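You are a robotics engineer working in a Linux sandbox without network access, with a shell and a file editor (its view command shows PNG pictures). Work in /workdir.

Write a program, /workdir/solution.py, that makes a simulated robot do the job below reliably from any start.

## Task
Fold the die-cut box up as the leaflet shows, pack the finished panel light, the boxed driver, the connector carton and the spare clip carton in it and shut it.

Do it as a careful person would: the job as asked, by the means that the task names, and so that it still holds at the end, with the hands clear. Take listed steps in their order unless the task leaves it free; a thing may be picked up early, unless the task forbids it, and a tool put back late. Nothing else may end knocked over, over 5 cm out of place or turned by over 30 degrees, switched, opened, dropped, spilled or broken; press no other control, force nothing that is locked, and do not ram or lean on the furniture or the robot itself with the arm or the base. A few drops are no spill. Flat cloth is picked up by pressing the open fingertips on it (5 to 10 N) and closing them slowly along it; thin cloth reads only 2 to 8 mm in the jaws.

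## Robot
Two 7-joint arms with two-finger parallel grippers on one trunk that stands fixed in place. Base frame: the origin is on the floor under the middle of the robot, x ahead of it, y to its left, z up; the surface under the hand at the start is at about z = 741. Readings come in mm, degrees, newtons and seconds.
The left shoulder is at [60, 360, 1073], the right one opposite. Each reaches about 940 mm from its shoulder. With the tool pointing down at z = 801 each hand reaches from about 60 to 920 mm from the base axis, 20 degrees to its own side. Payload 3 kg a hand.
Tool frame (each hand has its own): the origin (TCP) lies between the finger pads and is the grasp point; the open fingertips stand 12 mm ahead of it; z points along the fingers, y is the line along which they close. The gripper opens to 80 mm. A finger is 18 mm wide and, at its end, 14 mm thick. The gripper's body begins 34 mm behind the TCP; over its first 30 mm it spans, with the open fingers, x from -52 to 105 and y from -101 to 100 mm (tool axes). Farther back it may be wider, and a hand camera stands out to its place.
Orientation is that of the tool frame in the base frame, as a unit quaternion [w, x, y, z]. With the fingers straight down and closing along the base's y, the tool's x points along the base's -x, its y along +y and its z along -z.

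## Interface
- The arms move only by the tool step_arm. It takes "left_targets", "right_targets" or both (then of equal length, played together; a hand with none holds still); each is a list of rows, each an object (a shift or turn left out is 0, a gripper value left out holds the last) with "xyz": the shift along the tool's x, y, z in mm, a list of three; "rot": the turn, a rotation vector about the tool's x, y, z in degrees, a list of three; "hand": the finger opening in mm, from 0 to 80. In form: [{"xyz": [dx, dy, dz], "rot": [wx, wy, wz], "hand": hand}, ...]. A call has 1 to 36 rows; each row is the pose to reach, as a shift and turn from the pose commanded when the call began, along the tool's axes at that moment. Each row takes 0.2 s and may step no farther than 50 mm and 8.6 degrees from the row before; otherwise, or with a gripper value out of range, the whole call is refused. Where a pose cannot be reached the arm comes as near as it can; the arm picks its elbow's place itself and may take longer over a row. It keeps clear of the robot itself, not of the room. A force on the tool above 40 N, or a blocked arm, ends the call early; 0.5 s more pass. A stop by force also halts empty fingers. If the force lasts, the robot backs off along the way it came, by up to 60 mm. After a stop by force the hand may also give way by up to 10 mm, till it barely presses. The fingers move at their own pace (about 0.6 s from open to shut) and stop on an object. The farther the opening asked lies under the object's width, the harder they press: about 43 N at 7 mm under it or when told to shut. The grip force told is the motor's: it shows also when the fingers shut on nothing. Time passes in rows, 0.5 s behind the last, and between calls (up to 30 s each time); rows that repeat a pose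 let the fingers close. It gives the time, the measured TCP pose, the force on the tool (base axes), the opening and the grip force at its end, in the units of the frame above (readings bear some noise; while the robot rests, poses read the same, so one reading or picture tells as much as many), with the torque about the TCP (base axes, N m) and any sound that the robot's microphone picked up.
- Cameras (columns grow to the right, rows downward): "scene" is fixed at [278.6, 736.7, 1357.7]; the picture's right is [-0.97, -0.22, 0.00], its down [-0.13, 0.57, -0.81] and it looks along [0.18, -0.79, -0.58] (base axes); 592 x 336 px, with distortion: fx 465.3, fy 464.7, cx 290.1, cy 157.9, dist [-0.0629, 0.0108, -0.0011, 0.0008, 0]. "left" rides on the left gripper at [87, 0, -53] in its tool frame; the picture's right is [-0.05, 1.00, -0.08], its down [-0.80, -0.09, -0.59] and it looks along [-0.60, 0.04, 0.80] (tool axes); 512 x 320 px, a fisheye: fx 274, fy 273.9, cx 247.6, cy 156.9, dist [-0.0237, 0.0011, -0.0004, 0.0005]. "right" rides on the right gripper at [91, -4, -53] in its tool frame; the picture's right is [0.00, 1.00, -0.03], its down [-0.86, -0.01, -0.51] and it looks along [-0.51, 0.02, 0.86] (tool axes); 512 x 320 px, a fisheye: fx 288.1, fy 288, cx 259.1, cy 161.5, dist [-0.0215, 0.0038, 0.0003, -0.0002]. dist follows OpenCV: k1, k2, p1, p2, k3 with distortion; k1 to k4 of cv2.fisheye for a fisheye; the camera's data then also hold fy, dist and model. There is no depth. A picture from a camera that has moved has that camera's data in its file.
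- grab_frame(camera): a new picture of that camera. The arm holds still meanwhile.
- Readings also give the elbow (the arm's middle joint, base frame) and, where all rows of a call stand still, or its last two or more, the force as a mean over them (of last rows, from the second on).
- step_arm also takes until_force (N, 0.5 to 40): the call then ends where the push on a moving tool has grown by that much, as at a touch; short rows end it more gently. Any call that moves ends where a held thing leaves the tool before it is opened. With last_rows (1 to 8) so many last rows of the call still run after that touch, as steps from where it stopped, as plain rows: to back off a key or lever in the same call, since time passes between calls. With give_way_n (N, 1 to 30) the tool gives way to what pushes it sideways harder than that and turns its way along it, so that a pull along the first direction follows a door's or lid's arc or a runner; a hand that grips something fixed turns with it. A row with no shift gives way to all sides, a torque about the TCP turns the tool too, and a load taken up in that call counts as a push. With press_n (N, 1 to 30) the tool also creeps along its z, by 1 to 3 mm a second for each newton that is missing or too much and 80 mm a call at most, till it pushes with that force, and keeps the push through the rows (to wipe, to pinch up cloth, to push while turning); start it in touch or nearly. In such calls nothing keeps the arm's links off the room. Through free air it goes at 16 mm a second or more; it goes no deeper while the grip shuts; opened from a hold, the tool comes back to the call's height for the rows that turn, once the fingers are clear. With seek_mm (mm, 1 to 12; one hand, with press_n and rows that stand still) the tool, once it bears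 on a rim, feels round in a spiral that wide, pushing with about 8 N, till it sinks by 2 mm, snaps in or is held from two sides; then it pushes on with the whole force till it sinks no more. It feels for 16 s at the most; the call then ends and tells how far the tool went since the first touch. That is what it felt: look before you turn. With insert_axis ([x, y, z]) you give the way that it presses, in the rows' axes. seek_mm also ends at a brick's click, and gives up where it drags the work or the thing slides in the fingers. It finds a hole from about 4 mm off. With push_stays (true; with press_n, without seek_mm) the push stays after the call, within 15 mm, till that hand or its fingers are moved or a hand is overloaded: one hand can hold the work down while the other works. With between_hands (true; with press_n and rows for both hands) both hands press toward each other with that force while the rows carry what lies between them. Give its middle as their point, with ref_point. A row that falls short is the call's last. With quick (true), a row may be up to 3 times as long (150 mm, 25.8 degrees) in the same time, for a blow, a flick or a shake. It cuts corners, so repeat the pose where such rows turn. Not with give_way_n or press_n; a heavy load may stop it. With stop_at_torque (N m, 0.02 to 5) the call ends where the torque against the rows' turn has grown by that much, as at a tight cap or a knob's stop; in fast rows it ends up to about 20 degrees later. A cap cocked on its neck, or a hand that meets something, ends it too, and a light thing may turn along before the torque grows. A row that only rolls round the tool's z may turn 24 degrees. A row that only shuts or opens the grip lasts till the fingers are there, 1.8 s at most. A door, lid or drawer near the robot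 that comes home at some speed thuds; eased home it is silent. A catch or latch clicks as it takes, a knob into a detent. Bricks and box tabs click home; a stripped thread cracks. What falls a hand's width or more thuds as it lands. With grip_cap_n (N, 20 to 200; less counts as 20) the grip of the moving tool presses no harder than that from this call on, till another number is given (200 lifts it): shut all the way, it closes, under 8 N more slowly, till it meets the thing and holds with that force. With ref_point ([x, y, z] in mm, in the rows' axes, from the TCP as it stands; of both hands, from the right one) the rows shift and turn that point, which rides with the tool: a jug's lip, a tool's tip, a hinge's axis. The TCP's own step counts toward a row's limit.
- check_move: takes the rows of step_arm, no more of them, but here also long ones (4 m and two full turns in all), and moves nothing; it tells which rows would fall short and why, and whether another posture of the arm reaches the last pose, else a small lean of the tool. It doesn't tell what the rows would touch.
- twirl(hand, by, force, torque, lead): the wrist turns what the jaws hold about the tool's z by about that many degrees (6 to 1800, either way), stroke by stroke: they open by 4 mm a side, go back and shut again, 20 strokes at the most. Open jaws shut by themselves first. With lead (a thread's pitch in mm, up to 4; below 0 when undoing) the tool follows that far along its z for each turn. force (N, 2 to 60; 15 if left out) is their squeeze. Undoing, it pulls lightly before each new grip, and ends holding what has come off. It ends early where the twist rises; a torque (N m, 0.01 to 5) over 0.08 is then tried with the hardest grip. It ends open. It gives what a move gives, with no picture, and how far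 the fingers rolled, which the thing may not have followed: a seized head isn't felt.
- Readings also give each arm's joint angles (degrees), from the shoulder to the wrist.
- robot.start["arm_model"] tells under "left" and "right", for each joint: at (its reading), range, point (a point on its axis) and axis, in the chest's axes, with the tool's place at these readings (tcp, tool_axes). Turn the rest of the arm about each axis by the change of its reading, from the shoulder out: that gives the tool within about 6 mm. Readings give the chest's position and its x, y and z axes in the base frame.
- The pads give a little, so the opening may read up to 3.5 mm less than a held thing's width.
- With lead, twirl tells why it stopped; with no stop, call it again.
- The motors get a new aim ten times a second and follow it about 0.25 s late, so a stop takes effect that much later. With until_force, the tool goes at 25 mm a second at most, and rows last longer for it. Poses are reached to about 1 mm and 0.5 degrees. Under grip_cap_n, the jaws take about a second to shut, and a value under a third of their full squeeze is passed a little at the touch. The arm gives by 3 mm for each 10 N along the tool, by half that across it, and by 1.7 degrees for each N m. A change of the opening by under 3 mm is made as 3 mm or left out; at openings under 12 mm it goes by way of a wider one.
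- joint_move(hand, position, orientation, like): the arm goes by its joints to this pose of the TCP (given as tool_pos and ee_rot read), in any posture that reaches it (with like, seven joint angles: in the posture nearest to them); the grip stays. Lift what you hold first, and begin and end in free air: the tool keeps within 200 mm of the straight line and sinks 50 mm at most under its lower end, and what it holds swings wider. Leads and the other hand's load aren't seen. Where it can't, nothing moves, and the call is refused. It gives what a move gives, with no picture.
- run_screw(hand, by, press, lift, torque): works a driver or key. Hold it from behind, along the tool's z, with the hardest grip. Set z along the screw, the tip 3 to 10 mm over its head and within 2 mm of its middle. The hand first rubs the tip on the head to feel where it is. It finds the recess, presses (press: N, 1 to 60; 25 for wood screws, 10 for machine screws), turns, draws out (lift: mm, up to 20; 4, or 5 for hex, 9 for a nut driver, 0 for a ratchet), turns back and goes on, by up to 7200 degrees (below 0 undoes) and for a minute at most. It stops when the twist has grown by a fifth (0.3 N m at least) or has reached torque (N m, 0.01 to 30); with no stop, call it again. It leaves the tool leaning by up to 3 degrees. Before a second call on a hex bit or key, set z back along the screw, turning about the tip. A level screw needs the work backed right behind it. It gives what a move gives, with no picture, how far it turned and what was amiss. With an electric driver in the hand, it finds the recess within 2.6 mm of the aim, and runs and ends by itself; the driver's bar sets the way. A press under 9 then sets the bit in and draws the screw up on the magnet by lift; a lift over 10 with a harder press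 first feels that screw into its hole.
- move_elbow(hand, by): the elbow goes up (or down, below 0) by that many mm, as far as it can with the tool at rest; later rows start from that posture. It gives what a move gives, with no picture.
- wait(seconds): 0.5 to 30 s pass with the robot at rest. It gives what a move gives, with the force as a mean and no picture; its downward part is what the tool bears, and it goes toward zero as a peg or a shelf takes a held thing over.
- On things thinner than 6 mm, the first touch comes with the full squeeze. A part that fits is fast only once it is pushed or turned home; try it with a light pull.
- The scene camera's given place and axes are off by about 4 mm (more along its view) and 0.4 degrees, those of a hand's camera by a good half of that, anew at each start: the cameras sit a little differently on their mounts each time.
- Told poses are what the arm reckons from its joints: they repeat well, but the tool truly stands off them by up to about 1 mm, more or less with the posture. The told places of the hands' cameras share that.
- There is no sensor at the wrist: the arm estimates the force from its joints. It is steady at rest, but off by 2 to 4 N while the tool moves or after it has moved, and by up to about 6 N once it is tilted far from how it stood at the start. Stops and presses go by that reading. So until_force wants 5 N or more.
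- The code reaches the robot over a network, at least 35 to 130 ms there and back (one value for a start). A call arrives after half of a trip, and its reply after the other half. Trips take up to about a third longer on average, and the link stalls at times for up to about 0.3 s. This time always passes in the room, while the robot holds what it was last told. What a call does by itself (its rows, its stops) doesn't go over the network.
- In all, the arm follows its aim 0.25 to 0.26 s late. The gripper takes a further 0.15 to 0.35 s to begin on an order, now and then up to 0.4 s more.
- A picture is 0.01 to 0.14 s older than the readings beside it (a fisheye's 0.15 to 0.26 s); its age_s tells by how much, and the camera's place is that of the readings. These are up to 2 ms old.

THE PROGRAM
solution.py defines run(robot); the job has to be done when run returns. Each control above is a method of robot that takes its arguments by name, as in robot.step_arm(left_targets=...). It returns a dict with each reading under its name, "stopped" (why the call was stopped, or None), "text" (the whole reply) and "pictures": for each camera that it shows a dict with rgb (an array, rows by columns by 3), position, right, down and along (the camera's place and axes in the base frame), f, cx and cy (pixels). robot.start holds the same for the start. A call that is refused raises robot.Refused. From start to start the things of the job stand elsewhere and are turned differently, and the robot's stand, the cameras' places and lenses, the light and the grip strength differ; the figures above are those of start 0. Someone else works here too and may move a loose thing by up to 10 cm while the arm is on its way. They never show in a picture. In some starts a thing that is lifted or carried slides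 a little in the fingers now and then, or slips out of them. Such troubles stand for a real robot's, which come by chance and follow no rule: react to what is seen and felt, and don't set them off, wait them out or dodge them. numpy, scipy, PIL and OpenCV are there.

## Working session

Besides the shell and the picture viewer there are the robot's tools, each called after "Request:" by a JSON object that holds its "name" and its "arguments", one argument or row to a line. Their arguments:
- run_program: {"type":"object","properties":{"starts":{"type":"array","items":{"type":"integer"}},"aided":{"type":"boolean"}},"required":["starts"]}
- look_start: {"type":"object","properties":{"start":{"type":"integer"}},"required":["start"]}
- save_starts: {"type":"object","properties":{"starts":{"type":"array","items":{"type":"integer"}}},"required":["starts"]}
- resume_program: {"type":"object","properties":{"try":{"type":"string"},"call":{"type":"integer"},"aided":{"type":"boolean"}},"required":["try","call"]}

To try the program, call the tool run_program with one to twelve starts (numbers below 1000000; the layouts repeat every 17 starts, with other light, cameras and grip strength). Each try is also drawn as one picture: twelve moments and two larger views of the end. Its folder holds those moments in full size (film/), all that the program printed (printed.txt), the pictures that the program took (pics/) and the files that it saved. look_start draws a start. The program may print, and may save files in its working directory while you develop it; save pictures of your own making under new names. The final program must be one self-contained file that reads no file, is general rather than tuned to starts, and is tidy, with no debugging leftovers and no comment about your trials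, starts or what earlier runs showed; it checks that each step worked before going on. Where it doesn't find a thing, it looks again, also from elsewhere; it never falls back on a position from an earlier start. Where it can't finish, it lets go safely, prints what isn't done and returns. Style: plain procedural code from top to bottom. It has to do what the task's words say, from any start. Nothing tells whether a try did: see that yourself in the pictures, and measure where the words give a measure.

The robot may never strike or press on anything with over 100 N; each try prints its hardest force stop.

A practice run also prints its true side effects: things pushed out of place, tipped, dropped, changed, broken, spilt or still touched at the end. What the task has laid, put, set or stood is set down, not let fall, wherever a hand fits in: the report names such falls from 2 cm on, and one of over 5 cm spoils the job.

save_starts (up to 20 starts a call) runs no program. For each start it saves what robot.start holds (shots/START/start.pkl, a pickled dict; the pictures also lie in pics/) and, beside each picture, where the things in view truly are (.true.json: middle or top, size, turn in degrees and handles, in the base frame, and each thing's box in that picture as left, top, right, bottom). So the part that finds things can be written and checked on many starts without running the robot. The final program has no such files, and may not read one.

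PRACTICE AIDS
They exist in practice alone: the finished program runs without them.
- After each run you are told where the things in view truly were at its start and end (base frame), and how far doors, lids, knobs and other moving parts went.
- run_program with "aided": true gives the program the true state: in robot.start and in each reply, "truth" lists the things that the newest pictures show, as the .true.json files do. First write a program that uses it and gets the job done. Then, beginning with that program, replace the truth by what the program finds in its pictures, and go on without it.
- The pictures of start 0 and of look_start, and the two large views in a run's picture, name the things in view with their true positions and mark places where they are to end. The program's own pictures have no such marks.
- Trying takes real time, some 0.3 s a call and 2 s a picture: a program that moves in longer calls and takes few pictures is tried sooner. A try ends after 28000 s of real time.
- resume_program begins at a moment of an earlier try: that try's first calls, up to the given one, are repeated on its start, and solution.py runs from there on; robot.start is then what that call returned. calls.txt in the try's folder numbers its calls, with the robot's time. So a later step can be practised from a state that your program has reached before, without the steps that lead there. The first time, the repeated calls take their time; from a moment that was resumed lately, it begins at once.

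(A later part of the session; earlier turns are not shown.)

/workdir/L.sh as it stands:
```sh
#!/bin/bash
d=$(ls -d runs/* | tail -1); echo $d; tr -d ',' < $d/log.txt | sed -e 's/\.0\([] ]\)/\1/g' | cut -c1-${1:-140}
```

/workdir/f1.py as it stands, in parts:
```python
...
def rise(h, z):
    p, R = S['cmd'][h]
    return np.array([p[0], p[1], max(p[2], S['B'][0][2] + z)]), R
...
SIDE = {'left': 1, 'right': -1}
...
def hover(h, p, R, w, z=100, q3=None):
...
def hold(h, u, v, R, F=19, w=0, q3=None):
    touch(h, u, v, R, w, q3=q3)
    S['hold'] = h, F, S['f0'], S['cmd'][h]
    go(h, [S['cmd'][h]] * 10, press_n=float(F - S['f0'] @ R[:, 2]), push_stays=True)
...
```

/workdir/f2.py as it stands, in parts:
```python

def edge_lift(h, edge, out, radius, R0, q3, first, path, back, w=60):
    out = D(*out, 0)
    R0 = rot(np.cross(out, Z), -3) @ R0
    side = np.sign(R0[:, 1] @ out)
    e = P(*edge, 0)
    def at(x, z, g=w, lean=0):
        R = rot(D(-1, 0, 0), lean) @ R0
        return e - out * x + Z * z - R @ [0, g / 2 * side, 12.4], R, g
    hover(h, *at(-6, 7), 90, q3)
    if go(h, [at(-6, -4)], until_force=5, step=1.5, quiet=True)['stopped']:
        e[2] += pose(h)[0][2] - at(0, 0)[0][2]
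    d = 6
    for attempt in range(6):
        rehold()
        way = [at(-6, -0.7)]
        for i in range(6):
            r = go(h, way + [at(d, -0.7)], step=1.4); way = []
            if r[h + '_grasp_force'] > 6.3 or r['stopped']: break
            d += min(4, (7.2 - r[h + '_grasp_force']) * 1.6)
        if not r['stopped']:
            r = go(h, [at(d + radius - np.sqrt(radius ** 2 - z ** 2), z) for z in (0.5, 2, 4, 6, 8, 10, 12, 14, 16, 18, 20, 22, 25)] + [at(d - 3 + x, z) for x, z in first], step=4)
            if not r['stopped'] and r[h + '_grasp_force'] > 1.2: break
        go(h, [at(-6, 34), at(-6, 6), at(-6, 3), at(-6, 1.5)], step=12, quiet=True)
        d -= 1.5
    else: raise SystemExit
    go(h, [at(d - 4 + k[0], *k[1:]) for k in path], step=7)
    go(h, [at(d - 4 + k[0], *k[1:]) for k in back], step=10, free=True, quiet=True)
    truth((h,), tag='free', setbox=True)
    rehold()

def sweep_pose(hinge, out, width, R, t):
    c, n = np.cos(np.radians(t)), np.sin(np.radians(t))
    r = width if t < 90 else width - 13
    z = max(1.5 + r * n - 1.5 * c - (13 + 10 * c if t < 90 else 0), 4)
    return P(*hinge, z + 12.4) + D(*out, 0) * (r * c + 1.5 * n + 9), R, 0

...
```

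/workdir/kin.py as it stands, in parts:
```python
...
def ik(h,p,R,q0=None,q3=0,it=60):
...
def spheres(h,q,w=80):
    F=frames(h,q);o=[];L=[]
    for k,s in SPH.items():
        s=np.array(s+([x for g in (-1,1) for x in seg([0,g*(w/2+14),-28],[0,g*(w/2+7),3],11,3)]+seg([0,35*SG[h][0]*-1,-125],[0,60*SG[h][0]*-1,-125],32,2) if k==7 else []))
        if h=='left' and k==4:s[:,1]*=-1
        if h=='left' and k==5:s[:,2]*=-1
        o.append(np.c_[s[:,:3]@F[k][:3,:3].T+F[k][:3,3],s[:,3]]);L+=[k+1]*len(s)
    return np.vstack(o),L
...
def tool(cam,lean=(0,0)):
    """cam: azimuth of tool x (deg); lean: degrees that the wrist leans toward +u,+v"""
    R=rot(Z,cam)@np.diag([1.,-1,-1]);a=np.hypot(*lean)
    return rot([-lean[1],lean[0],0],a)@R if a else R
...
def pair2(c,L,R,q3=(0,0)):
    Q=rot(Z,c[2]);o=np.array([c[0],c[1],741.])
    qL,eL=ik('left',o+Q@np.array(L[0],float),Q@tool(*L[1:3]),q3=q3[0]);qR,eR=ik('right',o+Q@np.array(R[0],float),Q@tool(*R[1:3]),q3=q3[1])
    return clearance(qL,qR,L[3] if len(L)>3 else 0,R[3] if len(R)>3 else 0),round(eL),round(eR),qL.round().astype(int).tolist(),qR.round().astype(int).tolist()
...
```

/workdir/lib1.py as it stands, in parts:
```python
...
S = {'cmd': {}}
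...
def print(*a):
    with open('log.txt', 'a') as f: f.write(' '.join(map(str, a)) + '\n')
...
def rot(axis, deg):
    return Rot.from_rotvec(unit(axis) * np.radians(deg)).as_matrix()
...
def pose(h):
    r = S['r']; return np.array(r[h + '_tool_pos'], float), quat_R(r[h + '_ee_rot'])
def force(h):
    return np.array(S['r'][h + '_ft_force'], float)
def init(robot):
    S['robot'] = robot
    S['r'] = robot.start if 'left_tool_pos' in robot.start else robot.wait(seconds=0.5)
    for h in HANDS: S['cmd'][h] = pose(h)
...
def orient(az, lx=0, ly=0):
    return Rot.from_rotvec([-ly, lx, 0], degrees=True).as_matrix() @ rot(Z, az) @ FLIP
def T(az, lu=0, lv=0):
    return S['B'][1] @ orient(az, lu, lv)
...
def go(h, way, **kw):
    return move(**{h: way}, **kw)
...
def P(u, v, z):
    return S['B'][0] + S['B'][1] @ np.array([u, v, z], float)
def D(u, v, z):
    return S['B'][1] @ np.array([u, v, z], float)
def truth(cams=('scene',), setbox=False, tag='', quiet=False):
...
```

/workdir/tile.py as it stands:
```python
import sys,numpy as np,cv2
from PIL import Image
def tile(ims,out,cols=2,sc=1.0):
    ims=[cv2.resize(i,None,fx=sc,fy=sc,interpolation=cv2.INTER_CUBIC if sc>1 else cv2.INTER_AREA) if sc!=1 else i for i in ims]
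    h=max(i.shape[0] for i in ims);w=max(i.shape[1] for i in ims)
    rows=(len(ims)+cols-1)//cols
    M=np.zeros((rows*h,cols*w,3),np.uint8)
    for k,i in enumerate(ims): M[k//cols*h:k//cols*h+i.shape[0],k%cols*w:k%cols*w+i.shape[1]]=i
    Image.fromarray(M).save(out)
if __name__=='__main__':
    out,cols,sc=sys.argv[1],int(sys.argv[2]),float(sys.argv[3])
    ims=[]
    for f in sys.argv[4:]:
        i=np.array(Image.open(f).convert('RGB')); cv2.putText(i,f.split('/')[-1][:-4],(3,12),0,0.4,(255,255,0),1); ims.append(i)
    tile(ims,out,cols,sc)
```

```bash
cd /workdir && ./L.sh 170
```

```text
runs/053_start12
#1 450s l [0.8 94.9 22.9] e [0.1 0 0] 0 F [-1 -1 11] w 9.2 17 o [0 -2 1] 
elbow right 35.9 35.9
elbow right 24.9 24.9
#8 465s r [0 -367.3 15.2] e [0 0.1 5.4] 0.3 F [0 -1 1] w 39.9 0 o [-2 0 13] touch
#9 467s r [-0 -360.3 15] e [-0 -2.4 0.5] 0.5 F [-1 -8 2] w 41.2 2 o [-2 0 12] 
#10 468s r [-0.2 -358.1 15] e [-0.2 -3.9 0.5] 0.6 F [-1 -15 3] w 42.2 6 o [0 4 12] 
#11 471s r [0.3 -341.1 112.1] e [0.3 -2.1 0.8] 0.4 F [0 -10 2] w 41.2 3 o [0 6 13] 
#13 TRUTH  FrWa=90 InWa=100 Li=13 LiFl=3 WaTo=81 lBaEa=90 lFrEa=90 lSi=89 rSi=89 [([488 25 733] 167 0)]
#14 472s r [-0.4 -336.5 118.3] e [-0.4 -249.5 -156.1] 7.7 F [-1 -1 2] w 39.9 0 o [-1 0 1] STOP in row 2 (left hand): the force on the tool passed its limit at 40 N (the r
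#16 TRUTH  FrWa=90 InWa=99 WaTo=81 lBaEa=90 lFrEa=90 lSi=89 rSi=89 [([489 24 733] 167 0)]
#17 475s r [0.5 -107.7 272.5] e [0.5 -0.7 -1.2] 0.3 F [-1 0 0] w 0 21 o [0 -1 0] 
#18 480s r [0.2 -337.9 38.2] e [0.2 -1.1 -1.6] 0.3 F [0 -1 1] w 0 21 o [0 -1 2] 
#20 TRUTH  FrWa=90 InWa=99 WaTo=81 lBaEa=90 lFrEa=90 lSi=89 rSi=89 [([488 24 733] 167 0)]
#21 484s r [-0 -319.9 34.6] e [-0 -0.8 -1] 0.2 F [0 -1 0] w 0 22 o [-1 -1 1] 
#23 TRUTH  FrWa=90 InWa=99 WaTo=81 lBaEa=90 lSi=89 rSi=89 [([488 24 733] 167 0)]
#24 487s r [-0.1 -341.5 82.4] e [-0.1 -0.4 -1.2] 0.3 F [-1 -3 -1] w 0 21 o [0 0 1] 
#25 491s r [0.1 -382 206.5] e [0.1 -0.7 -0.7] 0.1 F [0 -2 0] w 30 0 o [-1 0 1] 
#28 TRUTH  FrWa=90 InWa=99 WaTo=81 lBaEa=90 lFrEa=90 lSi=89 rBaEa=89 rFrEa=90 rSi=89 [([488 24 733] 167 0)]
```

```bash
cd /workdir
python - <<'EOF'
s=open('f3.py').read()
s+='''
def shift_tray(c, yaw):
    h = 'left'
    R = T(90)
    hover(h, P(-120, -40, 42), R, 30, 100)
    go(h, [(P(-120, -40, 42), R, 0)] * 5, grip_cap_n=200)
    S['B'] = np.array([*c, S['B'][0][2]]), rot(Z, yaw)
    go(h, [(P(-120, -40, 42.5), T(90), 0)], step=12, turn=2)
    go(h, [(P(-120, -40, 42.5), T(90), 30)] * 4 + [(P(-120, -40, 100), T(90), 30)], free=True)
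    truth((h,), setbox=True)

def fold_wing(s, top=165):
    h, o = ('right', 'left') if s > 0 else ('left', 'right')
    if s < 0: hold(o, 45, -275, T(335, 14, -12), q3=30)
    else: hold(o, -40, -228, T(175, -11, 13), q3=5)
    v = -260 if s > 0 else -240
    edge_lift(h, (157.5 * s, v), (s, 0), 42.5, T(180 + 90 * s), 30 if s > 0 else 5, [(14, 28), (20, 31)], [(30, 32, 42, -8 * s), (42, 32, 24, -14 * s)], [(12, 29, 24, -14 * s), (12, 75, 24, -14 * s)])
    R = T(180 if s < 0 else 360, 0, -14 * s)
    at = lambda t: sweep_pose((115 * s, v - 12 * s), (s, 0), 42.5, R, t)
    hover(h, at(30)[0], R, 0, 80)
    go(h, [at(t) for t in np.linspace(30, top - 15, 12)] + [at(t) for t in np.linspace(top - 12, top, 5)])
    truth((h,), tag='held')
    go(h, [at(t) for t in np.linspace(top, 65, 8)] + [(at(65)[0] + Z * 55, R)], quiet=True, free=True)
    truth((h,), tag='free', setbox=True)

def away(h):
    S['cmd'][h] = pose(h)
    p, R = rise(h, 110)
    s = SIDE[h]
    go(h, [(p + D(0, 8 * s, 0), R), (p + D(0, 150 * s, 20), R)], free=True, quiet=True)
'''
open('f3.py','w').write(s)
EOF
cat > m.py <<'EOF'

def run(robot):
    init(robot)
    S['B'] = (np.array([487, 22, 731.0]), rot(Z, -13))
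    S['n'] = 0
    go('right', [(P(60, -330, 150), T(335, 14, -12))], free=True)
    shift_tray((500, 70), -9)
    fold_wing(-1)
    away('left'); away('right')
    fold_wing(1)
    away('right'); away('left')
    truth(('scene', 'left', 'right'))
EOF
cat lib1.py f1.py f2.py f3.py m.py > solution.py
```

```text
(no output)
```

Request:
{"name": "resume_program", "arguments": {
  "try": "052_start12",
  "call": 261,
  "aided": true
}}

```text
start 12: the program ran to its end; ended at 556 s after 59 calls; force stops 0; side effects: none; picture: runs/054_start12/film.png
truly, at the start (base frame, mm): die-cut box middle [546.0, 13.0, 733.0], turned 170.0 degrees; finished panel light middle [522.0, 382.0, 820.0], turned 4.0 degrees; die-cut box inside top [545.0, 11.0, 734.0], turned 170.0 degrees; boxed driver middle [453.0, -428.0, 742.0], turned -17.0 degrees; connector carton middle [631.0, -510.0, 741.0], turned -179.0 degrees; spare clip carton middle [709.0, -329.0, 741.0], turned -95.0 degrees; die-cut box right side middle [402.0, 37.0, 733.0], turned to 0.0 degrees (shut 90.0, open 0.0); die-cut box right front ear middle [423.0, 159.0, 733.0], turned to 0.0 degrees (shut 90.0, open 0.0); die-cut box front wall middle [567.0, 135.0, 733.0], turned to -0.0 degrees (shut 90.0, open 0.0); die-cut box wall top middle [572.0, 165.0, 733.0], turned to -0.0 degrees (shut 90.0, open 0.0); die-cut box inner wall middle [577.0, 194.0, 733.0], turned to -0.0 degrees (shut 90.0, open 0.0); die-cut box right back ear middle [381.0, -85.0, 733.0], turned to 0.0 degrees (shut 90.0, open 0.0); die-cut box back wall middle [525.0, -110.0, 733.0], turned to -0.0 degrees (shut 90.0, open 0.0); die-cut box lid middle [505.0, -227.0, 733.0], turned to 0.0 degrees (shut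 90.0, open 0.0); die-cut box lid flap middle [486.0, -340.0, 733.0], turned to 0.0 degrees (shut 90.0, open 0.0); spring clip middle [450.0, 371.0, 819.0], turned to -0.0 degrees (shut 0.0, open 140.0)
truly, at the end (base frame, mm): die-cut box middle [509.0, 67.0, 733.0], turned 170.0 degrees; finished panel light middle [522.0, 382.0, 820.0], turned 4.0 degrees; die-cut box inside top [509.0, 65.0, 734.0], turned 170.0 degrees; boxed driver middle [453.0, -428.0, 742.0], turned -17.0 degrees; connector carton middle [631.0, -510.0, 741.0], turned -179.0 degrees; spare clip carton middle [709.0, -329.0, 741.0], turned -95.0 degrees; die-cut box right back ear middle [403.0, -11.0, 759.0], turned to 88.6 degrees (shut 90.0, open 0.0); die-cut box back wall middle [487.0, -56.0, 733.0], turned to -0.0 degrees (shut 90.0, open 0.0); die-cut box right side middle [391.0, 88.0, 759.0], turned to 89.8 degrees (shut 90.0, open 0.0); die-cut box left back ear middle [581.0, -42.0, 760.0], turned to 89.7 degrees (shut 90.0, open 0.0); die-cut box wall top middle [525.0, 160.0, 786.0], turned to 83.5 degrees (shut 90.0, open 0.0); die-cut box left side middle [627.0, 46.0, 759.0], turned to 88.9 degrees (shut 90.0, open 0.0); die-cut box inner wall middle [525.0, 156.0, 761.0], turned to 95.6 degrees (shut 90.0, open 0.0); die-cut box lid flap middle [446.0, -286.0, 733.0], turned to 0.0 degrees (shut 90.0, open 0.0); die-cut box front wall middle [526.0, 163.0, 759.0], turned to 89.5 degrees (shut 90.0, open 0.0); die-cut box lid middle [466.0, -173.0, 733.0], turned to 0.0 degrees (shut 90.0, open 0.0)
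truly, parts that move: die-cut box right side turns from 90 (shut) to 0 (open) degrees: 0 at the start, 0 to 89.9 on the way, 89.8 at the end; die-cut box right front ear turns from 90 (shut) to 0 (open) degrees: 0 at the start, 0 to 89.6 on the way, 89.6 at the end; die-cut box front wall turns from 90 (shut) to 0 (open) degrees: -0 at the start, -0 to 90 on the way, 89.5 at the end; die-cut box wall top turns from 90 (shut) to 0 (open) degrees: -0 at the start, -0 to 83.5 on the way, 83.5 at the end; die-cut box inner wall turns from 90 (shut) to 0 (open) degrees: -0 at the start, -0 to 100 on the way, 95.6 at the end; die-cut box right back ear turns from 90 (shut) to 0 (open) degrees: 0 at the start, 0 to 88.6 on the way, 88.6 at the end; die-cut box back wall turns from 90 (shut) to 0 (open) degrees: -0 at the start, -0.2 to 0.1 on the way, -0 at the end; die-cut box lid turns from 90 (shut) to 0 (open) degrees: 0 at the start, 0 to 0.1 on the way, 0 at the end
```

```bash
cd /workdir && ./L.sh 170
```

```text
runs/054_start12
#1 452s r [59 -330.3 150.1] e [-1 -0.3 0.1] 0.2 F [0 -2 0] w 0 21 o [1 -1 0] 
#3 457s l [-119.7 -39.5 41.9] e [0.3 0.5 -0.1] 0.1 F [1 -1 1] w 3 27 o [0 -3 -1] 
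#4 458s l [-119.7 -39.3 41.6] e [0.3 0.7 -0.9] 0.2 F [0 -2 1] w 3 27 o [0 -2 -1] 
#5 461s l [-120.3 -39.5 99.8] e [-0.3 0.5 -0.2] 0.3 F [0 0 0] w 30 0 o [-1 -3 0] 
#6 TRUTH  FrWa=90 InWa=96 WaTo=84 lBaEa=90 rBaEa=89 rFrEa=90 rSi=90 [([499 70 733] 171 0)]
#10 468s r [44.7 -274.9 17.5] e [-0.2 0.2 -0.8] 0.6 F [-3 -7 20] w 0 21 o [0 -1 0] 
elbow left 22.3 1.6
#15 477s l [-126.8 -240.6 13.7] e [-4.6 -0.6 0.7] 0.4 F [-13 3 6] w 61.1 4 o [2 -5 19] 
#16 478s l [-124.6 -241.1 13.7] e [-6.4 -1.1 0.7] 0.4 F [-16 2 7] w 61.7 5 o [7 -4 18] 
#17 480s l [-123.4 -241 13.6] e [-9.2 -1 0.6] 0.6 F [-22 4 9] w 62 6 o [9 -4 16] 
#18 481s l [-119.9 -241.1 13.6] e [-8.4 -1.1 0.6] 0.7 F [-22 3 10] w 62 6 o [11 -5 15] 
#19 482s l [-119.7 -241.2 13.6] e [-10 -1.2 0.6] 0.8 F [-24 3 9] w 62 7 o [11 -4 16] 
#20 485s l [-95.3 -241 46] e [-2.6 -1 1.3] 0.4 F [-8 1 5] w 61.4 4 o [10 -4 18] 
#21 486s l [-91.8 -237.9 44.9] e [-2.1 -1 0.5] 0.4 F [-5 0 4] w 25.4 3 o [10 -4 18] 
   TEXT ['left OOR: row 8 (row 8: the arm would meet the other arm; short by 3 mm and 0 degrees)']
#23 TRUTH free InWa=96 WaTo=84 lBaEa=90 lSi=89 rBaEa=89 rLiWi=46 rSi=90 [([510 69 733] 171 0)]
   TEXT ['left OOR: row 1 (row 1: the arm would meet the other arm; short by 5 mm and 0 degrees)']
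#25 496s l [-95.6 -228.1 22.9] e [0.3 -0.1 -0.1] 0.3 F [0 -2 0] w 0 20 o [6 -3 19] 
#26 TRUTH held InWa=96 WaTo=84 lBaEa=90 lSi=89 rBaEa=89 rLiWi=19 rSi=90 [([509 69 733] 171 0)]
#28 TRUTH free InWa=96 WaTo=84 lBaEa=90 lSi=89 rBaEa=89 rLiWi=19 rSi=90 [([509 69 733] 171 0)]
elbow left -9.3 4.5
#35 512s l [-37.3 -230.7 16.8] e [2.6 -2.5 -2.1] 0.5 F [-5 5 20] w 0 19 o [-1 -3 -1] 
elbow right 2.8 25.1
#40 523s r [126.8 -261.5 15.5] e [4.6 -1.5 1.3] 0.3 F [10 0 0] w 62 6 o [-4 3 19] 
#41 524s r [125.8 -262.2 15.4] e [6.1 -2.2 1.2] 0.5 F [13 -1 0] w 62.7 7 o [-7 4 20] 
#42 528s r [103.4 -260.9 46.2] e [0.8 -0.9 0.3] 0.4 F [-1 -3 0] w 59.7 0 o [-7 3 18] 
#44 533s r [124.5 -260.9 15.7] e [3.3 -0.9 1.5] 0.2 F [9 -1 0] w 61.4 5 o [-7 3 18] 
#45 534s r [123.4 -261 16.6] e [5.7 -1 2.4] 0.5 F [15 -2 1] w 62.4 7 o [-7 3 18] 
#46 538s r [103.4 -260.7 46.8] e [2.6 -0.7 0.9] 0.2 F [6 -1 1] w 61.1 3 o [-7 2 18] 
#47 539s r [98.6 -263.9 46] e [0.9 -0.8 0.4] 0.3 F [5 -1 0] w 24.8 3 o [-7 4 19] 
#49 TRUTH free InWa=96 lBaEa=90 lLiWi=45 lSi=89 rBaEa=89 rLiWi=19 rSi=90 [([508 65 733] 170 0)]
#51 549s r [97 -271.6 25.6] e [1.1 0.4 2.6] 0.5 F [2 -3 6] w 0 21 o [-6 2 18] 
#52 TRUTH held InWa=96 lBaEa=90 lLiWi=163 lSi=89 rBaEa=89 rLiWi=19 rSi=90 [([508 65 733] 170 0)]
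#54 TRUTH free InWa=96 lBaEa=90 lLiWi=84 lSi=89 rBaEa=89 rLiWi=19 rSi=90 [([508 65 733] 170 0)]
#59 TRUTH  FrWa=90 InWa=96 WaTo=84 lBaEa=90 lSi=89 rBaEa=89 rSi=90 [([509 67 733] 170 0)]
```

```bash
cd /workdir && cat > t1.py <<'EOF'
from kin import *
cs=[(565,35),(525,58),(585,88),(480,85),(480,180),(610,190)]
def worst(L,R,yaw,q3):
    o=[pair2((*c,yaw),L,R,q3) for c in cs]
    m=min(o,key=lambda x:x[0][0])
    return m[0],max(max(x[1],x[2]) for x in o)
v=-245
for yaw in (-9,):
  for H in [((45,-275,17),335,(14,-12))]:
   print('near0',H,[worst(L,H,yaw,(2,30)) for L in (((-92,-238,45),90,(-3,14),24),((-89,-238,45),90,(-3,14),24),((-150,-228,80),180,(0,14),0),((-140,-228,80),135,(0,14),0))])
  for H in [((40,-228,17),0,(11,13)),((40,-228,17),10,(11,13)),((40,-228,17),-10,(11,13)),((40,-228,17),0,(14,10)),((45,-228,17),0,(15,12))]:
   print('near',H,[worst(H,R,yaw,(20,5)) for R in (((-127,-260,13),270,(-3,0),60),((-103,-260,46),270,(-3,0),60),((-95,-263,45),270,(-3,-14),24),((-95,-272,24),180,(0,-14),0))])
  for H in [((-40,-228,17),175,(-11,13)),((-45,-228,17),180,(-15,12))]:
   print('far',H,[worst(H,R,yaw,(5,30)) for R in (((127,-260,13),270,(3,0),60),((103,-260,46),270,(3,0),60),((95,-263,45),270,(3,-14),24),((95,-272,24),360,(0,-14),0))])
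EOF
python t1.py
```

```text
near0 ((45, -275, 17), 335, (14, -12)) [((25, 8, 5), 0), ((24, 6, 5), 0), ((67, 7, 5), 0), ((58, 7, 5), 0)]
near ((40, -228, 17), 0, (11, 13)) [((20, 5, 6), 0), ((-6, 5, 6), 0), ((-32, 5, 5), 0), ((-50, 5, 5), 0)]
near ((40, -228, 17), 10, (11, 13)) [((20, 5, 6), 0), ((-6, 5, 6), 0), ((-32, 5, 5), 0), ((-50, 5, 5), 0)]
near ((40, -228, 17), -10, (11, 13)) [((20, 5, 6), 0), ((-6, 5, 6), 0), ((-32, 5, 5), 0), ((-50, 5, 5), 0)]
near ((40, -228, 17), 0, (14, 10)) [((27, 5, 7), 0), ((1, 5, 6), 0), ((-25, 5, 5), 0), ((-39, 5, 5), 0)]
near ((45, -228, 17), 0, (15, 12)) [((38, 5, 7), 0), ((12, 5, 8), 0), ((-16, 5, 5), 0), ((-29, 5, 5), 0)]
far ((-40, -228, 17), 175, (-11, 13)) [((25, 7, 5), 0), ((14, 6, 5), 0), ((24, 8, 8), 0), ((21, 6, 5), 0)]
far ((-45, -228, 17), 180, (-15, 12)) [((37, 7, 5), 0), ((26, 6, 5), 0), ((30, 8, 8), 0), ((29, 6, 5), 0)]
```

```bash
cd /workdir
cat > opt.py <<'EOF'
from kin import *
import sys
rng=np.random.default_rng(0)
def line(a,b,n=14): return np.linspace(a,b,n)
def handpts(p,R,w):
    """boxes of the hand in tool axes: lo,hi"""
    return [((-30,-101,-100),(30,101,-34)),((-54,-20,-95),(0,20,-52)),((66,-24,-76),(106,24,-32)),((25,-15,-90),(70,15,-52))]
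def envclear(p,R,pts):
    d=1e9
    for lo,hi in handpts(p,R,0):
        c=np.array([[x,y,z] for x in(lo[0],hi[0]) for y in (lo[1],hi[1]) for z in (lo[2],hi[2])])@R.T+p
        d=min(d,c[:,2].min()-3)
        if len(pts):
            q=(pts-p)@R;e=np.maximum(np.array(lo)-q,q-np.array(hi))
            d=min(d,(np.linalg.norm(np.maximum(e,0),axis=1)+np.minimum(e.max(1),0)).min())
    return d
def arm(h,c,yaw,spec,q3):
    Q=rot(Z,yaw);o=np.array([c[0],c[1],741.])
    q,e=ik(h,o+Q@np.array(spec[0],float),Q@tool(*spec[1:3]),q3=q3,it=25)
    return spheres(h,q,spec[3] if len(spec)>3 else 0)[0],e
def score(sc,x):
    hh,H,q3h,Ps,q3p,pts,cs=sc(x);ph='left' if hh=='right' else 'right'
    env=min(envclear(np.array(s[0],float),tool(*s[1:3]),pts) for s in [H]+Ps)
    m=1e9
    for c in cs:
        a,e=arm(hh,c,-9,H,q3h)
        for s in Ps:
            b,f=arm(ph,c,-9,s,q3p)
            m=min(m,(np.linalg.norm(a[:,None,:3]-b[None,:,:3],axis=2)-a[:,None,3]-b[None,:,3]).min()-5*max(e,f))
    return m-4*max(0,9-env),env
def search(sc,x0,lo,hi,n=160):
    x=np.array(x0,float);lo=np.array(lo,float);hi=np.array(hi,float);b=score(sc,x);print('from',np.round(b))
    for i in range(n):
        y=np.clip(x+(hi-lo)*rng.normal(size=len(x))*0.12*(rng.random(len(x))<0.5),lo,hi).round();s=score(sc,y)
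        if s[0]>b[0]:x,b=y,s
    print(np.round(b),x.tolist(),flush=True)
C1=[(480,20),(490,-100),(610,10),(565,-150)];C2=[(565,35),(480,80),(610,110)]
tray=np.vstack([line((s*120,-95,55),(s*120,99,55)) for s in(-1,1)]+[line((s*120,-96,53),(s*60,-96,53),6) for s in(-1,1)]+[line((-120,95,56),(120,95,56))])
def flap(s,hinge,wd,v0,pts,cs):
    def sc(x):
        u,dv,az,lu,lv,q3h,q3p,l1,l2,az2,v=x
        k=wd/53.3;v=v0+v
        Ps=[((s*(hinge+wd-30),v,14),180+90*s,(4*s,0),60),((s*(hinge+wd*.8-30),v,14+25*k),180+90*s,(4*s,0),60),((s*(hinge+wd*.5-30),v,14+38*k),180+90*s,(4*s,-s*l1*.6),60),((s*(hinge+wd*.15-20),v,14+40*k),180+90*s,(4*s,-s*l1),40),
            ((s*(hinge-24*k),v-12*s,36 if wd>50 else 24),270+90*s+az2,(0,-s*l2),0)]
        return 'left' if s>0 else 'right',((-s*u,v+s*dv,17),az,(-s*lu,s*lv)),q3h,Ps,q3p,pts,cs
    return sc
if __name__=='__main__':
  for name,s,sc in (('near side',-1,flap(-1,119.5,53.3,10,np.zeros((0,3)),C1)),('far side',1,flap(1,119.5,53.3,-10,line((-125,-154,55),(-125,154,55),25),C1)),('near wing',-1,flap(-1,115,42.5,-255,tray,C2)),('far wing',1,flap(1,115,42.5,-265,np.vstack([tray,line((-118,-190,44),(-118,-315,44))]),C2))):
    if name.split()[1] not in sys.argv: continue
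    print(name);az=335 if s<0 else 180
    search(sc,[45,35,az,13,12,30 if s<0 else 5,5 if s<0 else 30,14,14,0,0],[30,0,az-70,0,0,-10,-10,0,0,-30,-25],[46,36,az+70,25,25,40,40,18,18,30,25])
EOF
(python opt.py side > /tmp/o1 & python opt.py wing > /tmp/o2; wait); cat /tmp/o1 /tmp/o2
```

```text
near side
from [21. 12.]
[39. 10.] [46.0, 36.0, 365.0, 17.0, 11.0, 40.0, 8.0, 18.0, 15.0, 15.0, -23.0]
far side
from [-14.  -3.]
[ 2. -3.] [46.0, 36.0, 173.0, 13.0, 19.0, 22.0, 40.0, 16.0, 17.0, 0.0, 3.0]
near wing
from [18. 12.]
[35.  9.] [46.0, 36.0, 360.0, 15.0, 17.0, 36.0, 11.0, 18.0, 15.0, 10.0, -25.0]
far wing
from [-7.  1.]
[18.  3.] [46.0, 36.0, 178.0, 15.0, 13.0, 16.0, 34.0, 18.0, 12.0, 7.0, 8.0]
```

```bash
cd /workdir && python - <<'EOF'
s=open('opt.py').read()
s=s.replace("line((-125,-154,55),(-125,154,55),25)","line((-115,-154,53),(-115,154,53),25)").replace("line((-118,-190,44),(-118,-315,44))","line((-110,-190,42),(-110,-315,42))").replace("[46,36,az+70","[52,36,az+70").replace("n=160","n=400")
open('opt.py','w').write(s)
EOF
(python opt.py side > /tmp/o1 & python opt.py wing > /tmp/o2; wait); cat /tmp/o1 /tmp/o2
```

```text
near side
from [21. 12.]
[42.  9.] [52.0, 32.0, 369.0, 18.0, 13.0, 37.0, 11.0, 18.0, 13.0, -17.0, -13.0]
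far side
from [-3. -1.]
[25.  7.] [52.0, 36.0, 183.0, 8.0, 8.0, 17.0, 40.0, 12.0, 14.0, -1.0, 2.0]
near wing
from [18. 12.]
[40.  9.] [52.0, 36.0, 358.0, 15.0, 17.0, 40.0, 28.0, 18.0, 18.0, 19.0, -17.0]
far wing
from [21.  8.]
[44.  9.] [52.0, 33.0, 182.0, 17.0, 10.0, -1.0, 40.0, 17.0, 16.0, 4.0, 8.0]
```

```bash
cd /workdir && cat > t2.py <<'EOF'
from opt import *
for name,s,sc in (('near side',-1,flap(-1,119.5,53.3,0,np.zeros((0,3)),C1)),('far side',1,flap(1,119.5,53.3,-10,np.zeros((0,3)),C1)),('near wing',-1,flap(-1,115,42.5,-262,tray,C2)),('far wing',1,flap(1,115,42.5,-262,tray,C2))):
    print(name,[np.round(score(sc,[u,34,270-90*s,lu,lv,38 if s<0 else 10,10 if s<0 else 38,18,15,0,0])).tolist() for u,lu,lv in((49,16,13),(49,17,11),(52,16,13),(52,15,16))])
EOF
python t2.py
python - <<'EOF'
s=open('/workdir/f3.py').read()
a=s.index("    if s < 0: hold(o, 45, -275");b=s.index("    R = T(180 if s < 0")
s=s[:a]+'''    v = -262
    hold(o, -52 * s, v + 34 * s, T(270 - 90 * s, -16 * s, 13 * s), q3=Q3[o])
    edge_lift(h, (157.5 * s, v), (s, 0), 42.5, T(180 + 90 * s), Q3[h], [(14, 28), (20, 31)], [(28, 32, 46, -9 * s), (36, 32, 32, -18 * s)], [(10, 28, 24, -18 * s), (-10, 45, 24, -18 * s)])
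'''+s[b:]
s=s.replace("hover(h, at(30)[0], R, 0, 80)","hover(h, at(20)[0], R, 0, 60)").replace("np.linspace(30, top - 15, 12)","np.linspace(20, top - 15, 13)").replace("top=165","top=167")
s="\nQ3 = {'left': 10, 'right': 38}\n"+s
open('/workdir/f3.py','w').write(s)
s=open('/workdir/f2.py').read()
s=s.replace("R0 = rot(np.cross(out, Z), -3) @ R0","R0 = rot(np.cross(out, Z), -4.5) @ R0")
open('/workdir/f2.py','w').write(s)
EOF
cat > m.py <<'EOF'

def run(robot):
    init(robot)
    S['B'] = (np.array([499, 70, 731.0]), rot(Z, -9))
    S['n'] = 0
    fold_wing(-1)
    away('left'); away('right')
    fold_wing(1)
    away('right'); away('left')
    truth(('scene', 'left', 'right'))
    go('left', [(np.array([500, 200, 1050.]), orient(180, 0, -25))], free=True)
    truth(('left',))
    go('left', [(np.array([520, 382, 1020.]), orient(180, 0, 0))], free=True)
    truth(('left',))
    go('left', [(np.array([520, 480, 1000.]), orient(90, 0, 10))], free=True)
    truth(('left',))
EOF
cat lib1.py f1.py f2.py f3.py m.py > solution.py
```

```text
near side [[39.0, 10.0], [38.0, 9.0], [41.0, 10.0], [43.0, 10.0]]
far side [[34.0, 10.0], [21.0, 9.0], [40.0, 10.0], [24.0, 10.0]]
near wing [[35.0, 10.0], [34.0, 9.0], [37.0, 10.0], [38.0, 10.0]]
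far wing [[42.0, 10.0], [42.0, 9.0], [45.0, 10.0], [44.0, 10.0]]
```

Request:
{"name": "resume_program", "arguments": {
  "try": "054_start12",
  "call": 267,
  "aided": true
}}

```text
start 12: the program ran to its end; ended at 578 s after 55 calls; force stops 0; side effects: pz box lid is still touched; picture: runs/055_start12/film.png
truly, at the start (base frame, mm): die-cut box middle [546.0, 13.0, 733.0], turned 170.0 degrees; finished panel light middle [522.0, 382.0, 820.0], turned 4.0 degrees; die-cut box inside top [545.0, 11.0, 734.0], turned 170.0 degrees; boxed driver middle [453.0, -428.0, 742.0], turned -17.0 degrees; connector carton middle [631.0, -510.0, 741.0], turned -179.0 degrees; spare clip carton middle [709.0, -329.0, 741.0], turned -95.0 degrees; die-cut box right side middle [402.0, 37.0, 733.0], turned to 0.0 degrees (shut 90.0, open 0.0); die-cut box right front ear middle [423.0, 159.0, 733.0], turned to 0.0 degrees (shut 90.0, open 0.0); die-cut box front wall middle [567.0, 135.0, 733.0], turned to -0.0 degrees (shut 90.0, open 0.0); die-cut box wall top middle [572.0, 165.0, 733.0], turned to -0.0 degrees (shut 90.0, open 0.0); die-cut box inner wall middle [577.0, 194.0, 733.0], turned to -0.0 degrees (shut 90.0, open 0.0); die-cut box right back ear middle [381.0, -85.0, 733.0], turned to 0.0 degrees (shut 90.0, open 0.0); die-cut box back wall middle [525.0, -110.0, 733.0], turned to -0.0 degrees (shut 90.0, open 0.0); die-cut box lid middle [505.0, -227.0, 733.0], turned to 0.0 degrees (shut 90.0, open 0.0); die-cut box lid flap middle [486.0, -340.0, 733.0], turned to 0.0 degrees (shut 90.0, open 0.0); spring clip middle [450.0, 371.0, 819.0], turned to -0.0 degrees (shut 0.0, open 140.0)
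truly, at the end (base frame, mm): die-cut box middle [509.0, 63.0, 733.0], turned 169.0 degrees; finished panel light middle [522.0, 382.0, 820.0], turned 4.0 degrees; die-cut box inside top [509.0, 61.0, 734.0], turned 169.0 degrees; boxed driver middle [453.0, -428.0, 742.0], turned -17.0 degrees; connector carton middle [631.0, -510.0, 741.0], turned -179.0 degrees; spare clip carton middle [709.0, -329.0, 741.0], turned -95.0 degrees; die-cut box left lid wing middle [594.0, -206.0, 733.0], turned to 0.0 degrees (shut 90.0, open 0.0); die-cut box lid middle [461.0, -176.0, 733.0], turned to 0.0 degrees (shut 90.0, open 0.0); die-cut box right lid wing middle [347.0, -156.0, 754.0], turned to 86.5 degrees (shut 90.0, open 0.0); die-cut box back wall middle [485.0, -59.0, 733.0], turned to -0.0 degrees (shut 90.0, open 0.0); die-cut box lid flap middle [439.0, -288.0, 733.0], turned to 0.0 degrees (shut 90.0, open 0.0); die-cut box right back ear middle [402.0, -12.0, 759.0], turned to 88.6 degrees (shut 90.0, open 0.0); die-cut box left back ear middle [580.0, -47.0, 760.0], turned to 89.7 degrees (shut 90.0, open 0.0); die-cut box right side middle [392.0, 86.0, 759.0], turned to 89.8 degrees (shut 90.0, open 0.0); die-cut box left side middle [627.0, 39.0, 759.0], turned to 88.9 degrees (shut 90.0, open 0.0); die-cut box inner wall middle [527.0, 152.0, 761.0], turned to 95.6 degrees (shut 90.0, open 0.0)
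truly, parts that move: die-cut box right side turns from 90 (shut) to 0 (open) degrees: 0 at the start, 0 to 89.9 on the way, 89.8 at the end; die-cut box right front ear turns from 90 (shut) to 0 (open) degrees: 0 at the start, 0 to 89.6 on the way, 89.6 at the end; die-cut box front wall turns from 90 (shut) to 0 (open) degrees: -0 at the start, -0 to 90 on the way, 89.5 at the end; die-cut box wall top turns from 90 (shut) to 0 (open) degrees: -0 at the start, -0 to 83.5 on the way, 83.5 at the end; die-cut box inner wall turns from 90 (shut) to 0 (open) degrees: -0 at the start, -0 to 100 on the way, 95.6 at the end; die-cut box right back ear turns from 90 (shut) to 0 (open) degrees: 0 at the start, 0 to 88.6 on the way, 88.6 at the end; die-cut box back wall turns from 90 (shut) to 0 (open) degrees: -0 at the start, -0.2 to 0.1 on the way, -0 at the end; die-cut box lid turns from 90 (shut) to 0 (open) degrees: 0 at the start, 0 to 0.1 on the way, 0 at the end
```

```bash
cd /workdir && ./L.sh 150; python tile.py v/a.png 2 1.3 $(ls runs/055_start12/pics/*left.png | tail -3) $(ls runs/055_start12/pics/*scene.png | tail -1)
```

```text
runs/055_start12
elbow right 19.7 48.1
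#5 469s r [52.2 -296.4 17.3] e [0.1 0.1 -2.3] 0.6 F [-3 -6 20] w 0 21 o [0 -1 0] 
#9 478s l [-127.6 -262.8 12.9] e [-5 -0.8 0.8] 0.7 F [-13 1 5] w 61.1 3 o [1 -8 22] 
#10 479s l [-125.7 -263.3 13] e [-7.1 -1.3 0.9] 0.8 F [-18 3 6] w 62 6 o [6 -5 17] 
#11 480s l [-124.5 -263.2 12.8] e [-8 -1.2 0.7] 0.8 F [-20 3 6] w 62 6 o [8 -6 18] 
#12 481s l [-124.2 -263.3 12.8] e [-9.5 -1.3 0.7] 0.8 F [-23 3 6] w 62.4 7 o [9 -5 18] 
#13 485s l [-99.8 -263.7 44.2] e [-2.1 -1.7 0.4] 0.6 F [-7 0 4] w 61.4 3 o [10 -4 18] 
#14 486s l [-97.6 -258.2 42.7] e [-0.9 -0.5 -0.3] 0.6 F [-4 -1 0] w 33 2 o [8 -4 20] 
#16 TRUTH free InWa=96 WaTo=84 lBaEa=90 lSi=89 rBaEa=89 rLiWi=42 rSi=90 [([506 70 733] 171 0)]
#18 497s l [-97.3 -251.4 23.8] e [-1.7 -1.4 1.8] 0.4 F [-4 -4 4] w 0 21 o [5 -3 18] 
#19 TRUTH held InWa=96 WaTo=84 lBaEa=90 lSi=89 rBaEa=89 rLiWi=167 rSi=90 [([506 70 733] 171 0)]
#21 TRUTH free InWa=96 WaTo=84 lBaEa=90 lSi=89 rBaEa=89 rLiWi=87 rSi=90 [([506 70 733] 171 0)]
elbow left -5.4 -1.8
#28 512s l [-49.2 -230.5 17.3] e [2.6 -2.6 -2.1] 0.2 F [-4 6 19] w 0 21 o [-1 -2 0] 
elbow right 21.4 33.7
#33 522s r [127.3 -262.8 16.7] e [4.7 -0.8 1] 0.6 F [11 -2 0] w 62.4 6 o [-5 4 19] 
#34 522s r [125.8 -263.3 17] e [5.8 -1.3 1.3] 0.7 F [15 -2 0] w 63 8 o [-6 4 20] 
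#35 526s r [103.5 -261.9 47.3] e [0.4 0.1 -0.1] 0.2 F [2 -3 0] w 60.1 0 o [-6 3 17] 
#37 532s r [125.8 -262.6 16.4] e [4.3 -0.6 0.7] 0.6 F [11 -3 0] w 62.4 6 o [-6 3 17] 
#38 532s r [125.4 -263 17] e [6 -1 1.3] 0.7 F [13 -3 0] w 62.7 7 o [-7 3 18] 
#39 536s r [102.5 -262.5 46.4] e [0.1 -0.5 -1] 0.2 F [1 -2 0] w 60.1 0 o [-6 3 17] 
#41 542s r [125.2 -262.5 16.5] e [4.3 -0.5 0.8] 0.6 F [12 0 0] w 62.4 6 o [-6 3 17] 
#42 545s r [104.3 -262.5 46.9] e [0.3 -0.5 -0.5] 0.2 F [0 -2 -1] w 60.1 0 o [-6 2 17] 
#44 550s r [126 -262.4 16.1] e [3.6 -0.4 0.4] 0.4 F [7 -1 -1] w 61.7 5 o [-5 1 18] 
#45 551s r [124.2 -262.9 17] e [5.7 -0.9 1.3] 0.7 F [14 -2 -4] w 62.7 7 o [-8 3 20] 
#46 555s r [101.4 -262.6 47.6] e [-0 -0.6 0.2] 0.2 F [1 -1 0] w 60.1 0 o [-7 2 19] 
#48 561s r [124.8 -262.5 16.6] e [4.9 -0.5 0.9] 0.5 F [13 -1 0] w 62.4 6 o [-7 2 19] 
#49 562s r [124.1 -262.9 17.4] e [5.7 -0.9 1.7] 0.7 F [15 -1 -2] w 63 8 o [-8 2 19] 
#50 566s r [101.9 -262.1 47.3] e [0.5 -0.1 -0.1] 0.1 F [0 -2 0] w 60.1 0 o [-7 1 19] 
#52 571s r [124.5 -262.5 16.4] e [4.7 -0.5 0.7] 0.6 F [12 -1 0] w 62 4 o [-7 1 19] 
#53 572s r [122.3 -263.3 17.2] e [6.5 -1.3 1.5] 0.8 F [15 -2 0] w 63 7 o [-9 1 19] 
#54 576s r [99.9 -261.9 47.9] e [1.1 0.1 0.5] 0.1 F [-1 -2 0] w 60.1 0 o [-8 0 19] ls: cannot access 'runs/055_start12/pics/*scene.png': No such file or directory
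```

View /workdir/v/a.png

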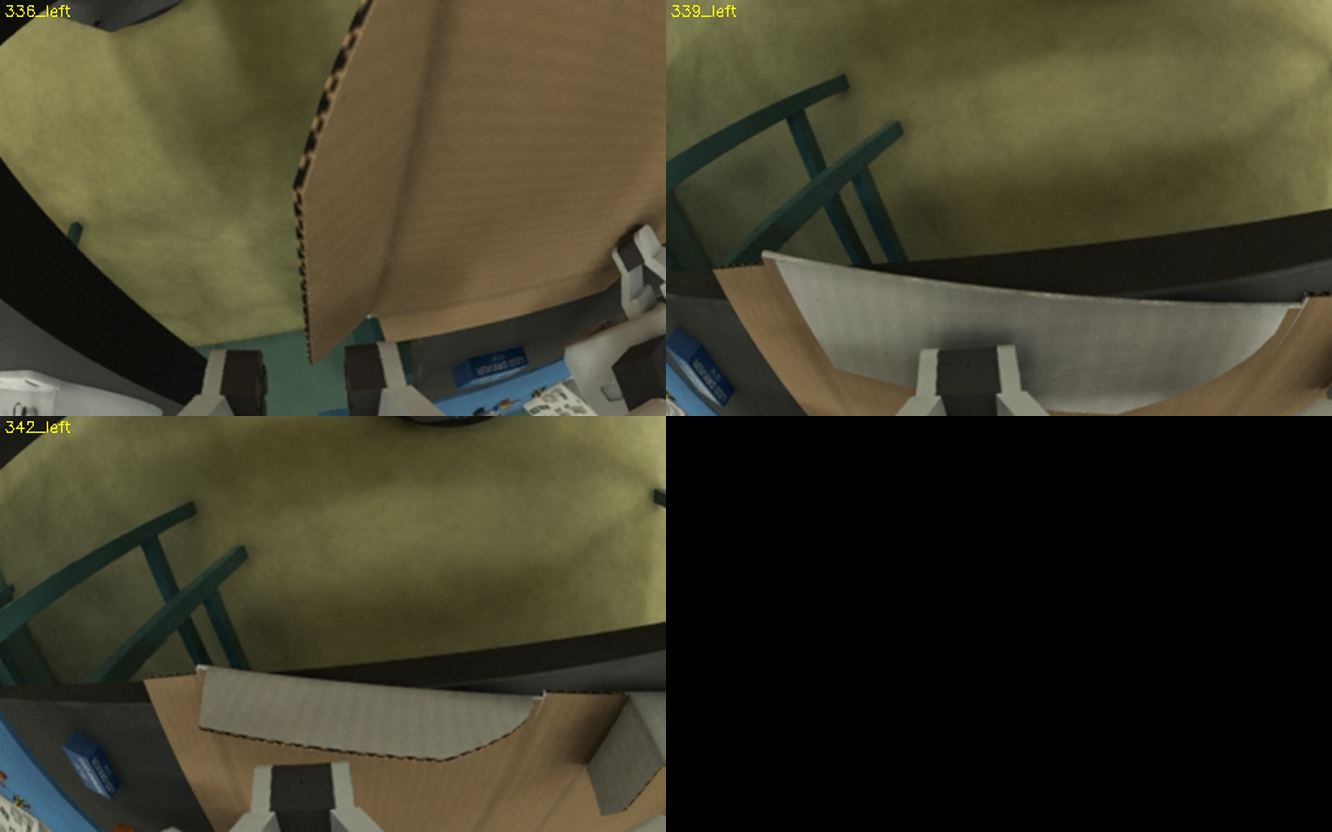

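```bash
cd /workdir && python - <<'EOF'
s=open('/workdir/f2.py').read()
s=s.replace("R0 = rot(np.cross(out, Z), -4.5) @ R0","R0 = rot(np.cross(out, Z), -3) @ R0")
s=s.replace("back, w=60):","back, w=60, load=6.3):")
s=s.replace("if r[h + '_grasp_force'] > 6.3 or r['stopped']: break\n            d += min(4, (7.2 - r[h + '_grasp_force']) * 1.6)","if r[h + '_grasp_force'] > load or r['stopped'] or force(h) @ out > 25: break\n            d += min(4, (load + 0.9 - r[h + '_grasp_force']) * 1.6)")
s=s.replace("        d -= 1.5\n","        d -= 1.5\n        load = min(load + 1.5, 10)\n")
open('/workdir/f2.py','w').write(s)
s=open('/workdir/f3.py').read()
s=s.replace("(-10, 45, 24, -18 * s)])","(-10, 45, 24, -18 * s)], load=9.3 if s > 0 else 6)")
open('/workdir/f3.py','w').write(s)
s=open('/workdir/m.py').read()
s=s.replace("499, 70","506, 70").replace("    fold_wing(-1)\n    away('left'); away('right')\n","")
open('/workdir/m.py','w').write(s)
EOF
cat lib1.py f1.py f2.py f3.py m.py > solution.py
```

```text
(no output)
```

Request:
{"name": "resume_program", "arguments": {
  "try": "055_start12",
  "call": 290,
  "aided": true
}}

```text
start 12: the program ran to its end; ended at 568 s after 37 calls; force stops 0; side effects: none; picture: runs/056_start12/film.png
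truly, at the start (base frame, mm): die-cut box middle [546.0, 13.0, 733.0], turned 170.0 degrees; finished panel light middle [522.0, 382.0, 820.0], turned 4.0 degrees; die-cut box inside top [545.0, 11.0, 734.0], turned 170.0 degrees; boxed driver middle [453.0, -428.0, 742.0], turned -17.0 degrees; connector carton middle [631.0, -510.0, 741.0], turned -179.0 degrees; spare clip carton middle [709.0, -329.0, 741.0], turned -95.0 degrees; die-cut box right side middle [402.0, 37.0, 733.0], turned to 0.0 degrees (shut 90.0, open 0.0); die-cut box right front ear middle [423.0, 159.0, 733.0], turned to 0.0 degrees (shut 90.0, open 0.0); die-cut box front wall middle [567.0, 135.0, 733.0], turned to -0.0 degrees (shut 90.0, open 0.0); die-cut box wall top middle [572.0, 165.0, 733.0], turned to -0.0 degrees (shut 90.0, open 0.0); die-cut box inner wall middle [577.0, 194.0, 733.0], turned to -0.0 degrees (shut 90.0, open 0.0); die-cut box right back ear middle [381.0, -85.0, 733.0], turned to 0.0 degrees (shut 90.0, open 0.0); die-cut box back wall middle [525.0, -110.0, 733.0], turned to -0.0 degrees (shut 90.0, open 0.0); die-cut box lid middle [505.0, -227.0, 733.0], turned to 0.0 degrees (shut 90.0, open 0.0); die-cut box lid flap middle [486.0, -340.0, 733.0], turned to 0.0 degrees (shut 90.0, open 0.0); spring clip middle [450.0, 371.0, 819.0], turned to -0.0 degrees (shut 0.0, open 140.0)
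truly, at the end (base frame, mm): die-cut box middle [508.0, 66.0, 733.0], turned 169.0 degrees; finished panel light middle [522.0, 382.0, 820.0], turned 4.0 degrees; die-cut box inside top [507.0, 65.0, 734.0], turned 169.0 degrees; boxed driver middle [453.0, -428.0, 742.0], turned -17.0 degrees; connector carton middle [631.0, -510.0, 741.0], turned -179.0 degrees; spare clip carton middle [709.0, -329.0, 741.0], turned -95.0 degrees; die-cut box lid flap middle [441.0, -285.0, 733.0], turned to 0.0 degrees (shut 90.0, open 0.0); die-cut box left lid wing middle [576.0, -198.0, 754.0], turned to 86.3 degrees (shut 90.0, open 0.0); spring clip middle [450.0, 371.0, 819.0], turned to -0.0 degrees (shut 0.0, open 140.0); die-cut box lid middle [462.0, -173.0, 733.0], turned to 0.0 degrees (shut 90.0, open 0.0); die-cut box right lid wing middle [347.0, -155.0, 754.0], turned to 86.5 degrees (shut 90.0, open 0.0); die-cut box left back ear middle [579.0, -43.0, 760.0], turned to 89.7 degrees (shut 90.0, open 0.0); die-cut box back wall middle [484.0, -56.0, 733.0], turned to -0.0 degrees (shut 90.0, open 0.0); die-cut box wall top middle [525.0, 159.0, 786.0], turned to 83.5 degrees (shut 90.0, open 0.0); die-cut box front wall middle [526.0, 163.0, 759.0], turned to 89.5 degrees (shut 90.0, open 0.0); die-cut box inner wall middle [524.0, 156.0, 761.0], turned to 95.6 degrees (shut 90.0, open 0.0)
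truly, parts that move: die-cut box right side turns from 90 (shut) to 0 (open) degrees: 0 at the start, 0 to 89.9 on the way, 89.8 at the end; die-cut box right front ear turns from 90 (shut) to 0 (open) degrees: 0 at the start, 0 to 89.6 on the way, 89.6 at the end; die-cut box front wall turns from 90 (shut) to 0 (open) degrees: -0 at the start, -0 to 89.5 on the way, 89.5 at the end; die-cut box wall top turns from 90 (shut) to 0 (open) degrees: -0 at the start, -0 to 83.5 on the way, 83.5 at the end; die-cut box inner wall turns from 90 (shut) to 0 (open) degrees: -0 at the start, -0 to 95.6 on the way, 95.6 at the end; die-cut box right back ear turns from 90 (shut) to 0 (open) degrees: 0 at the start, 0 to 88.6 on the way, 88.6 at the end; die-cut box back wall turns from 90 (shut) to 0 (open) degrees: -0 at the start, -0.2 to -0 on the way, -0 at the end; die-cut box lid turns from 90 (shut) to 0 (open) degrees: 0 at the start, 0 to 0.1 on the way, 0 at the end
```

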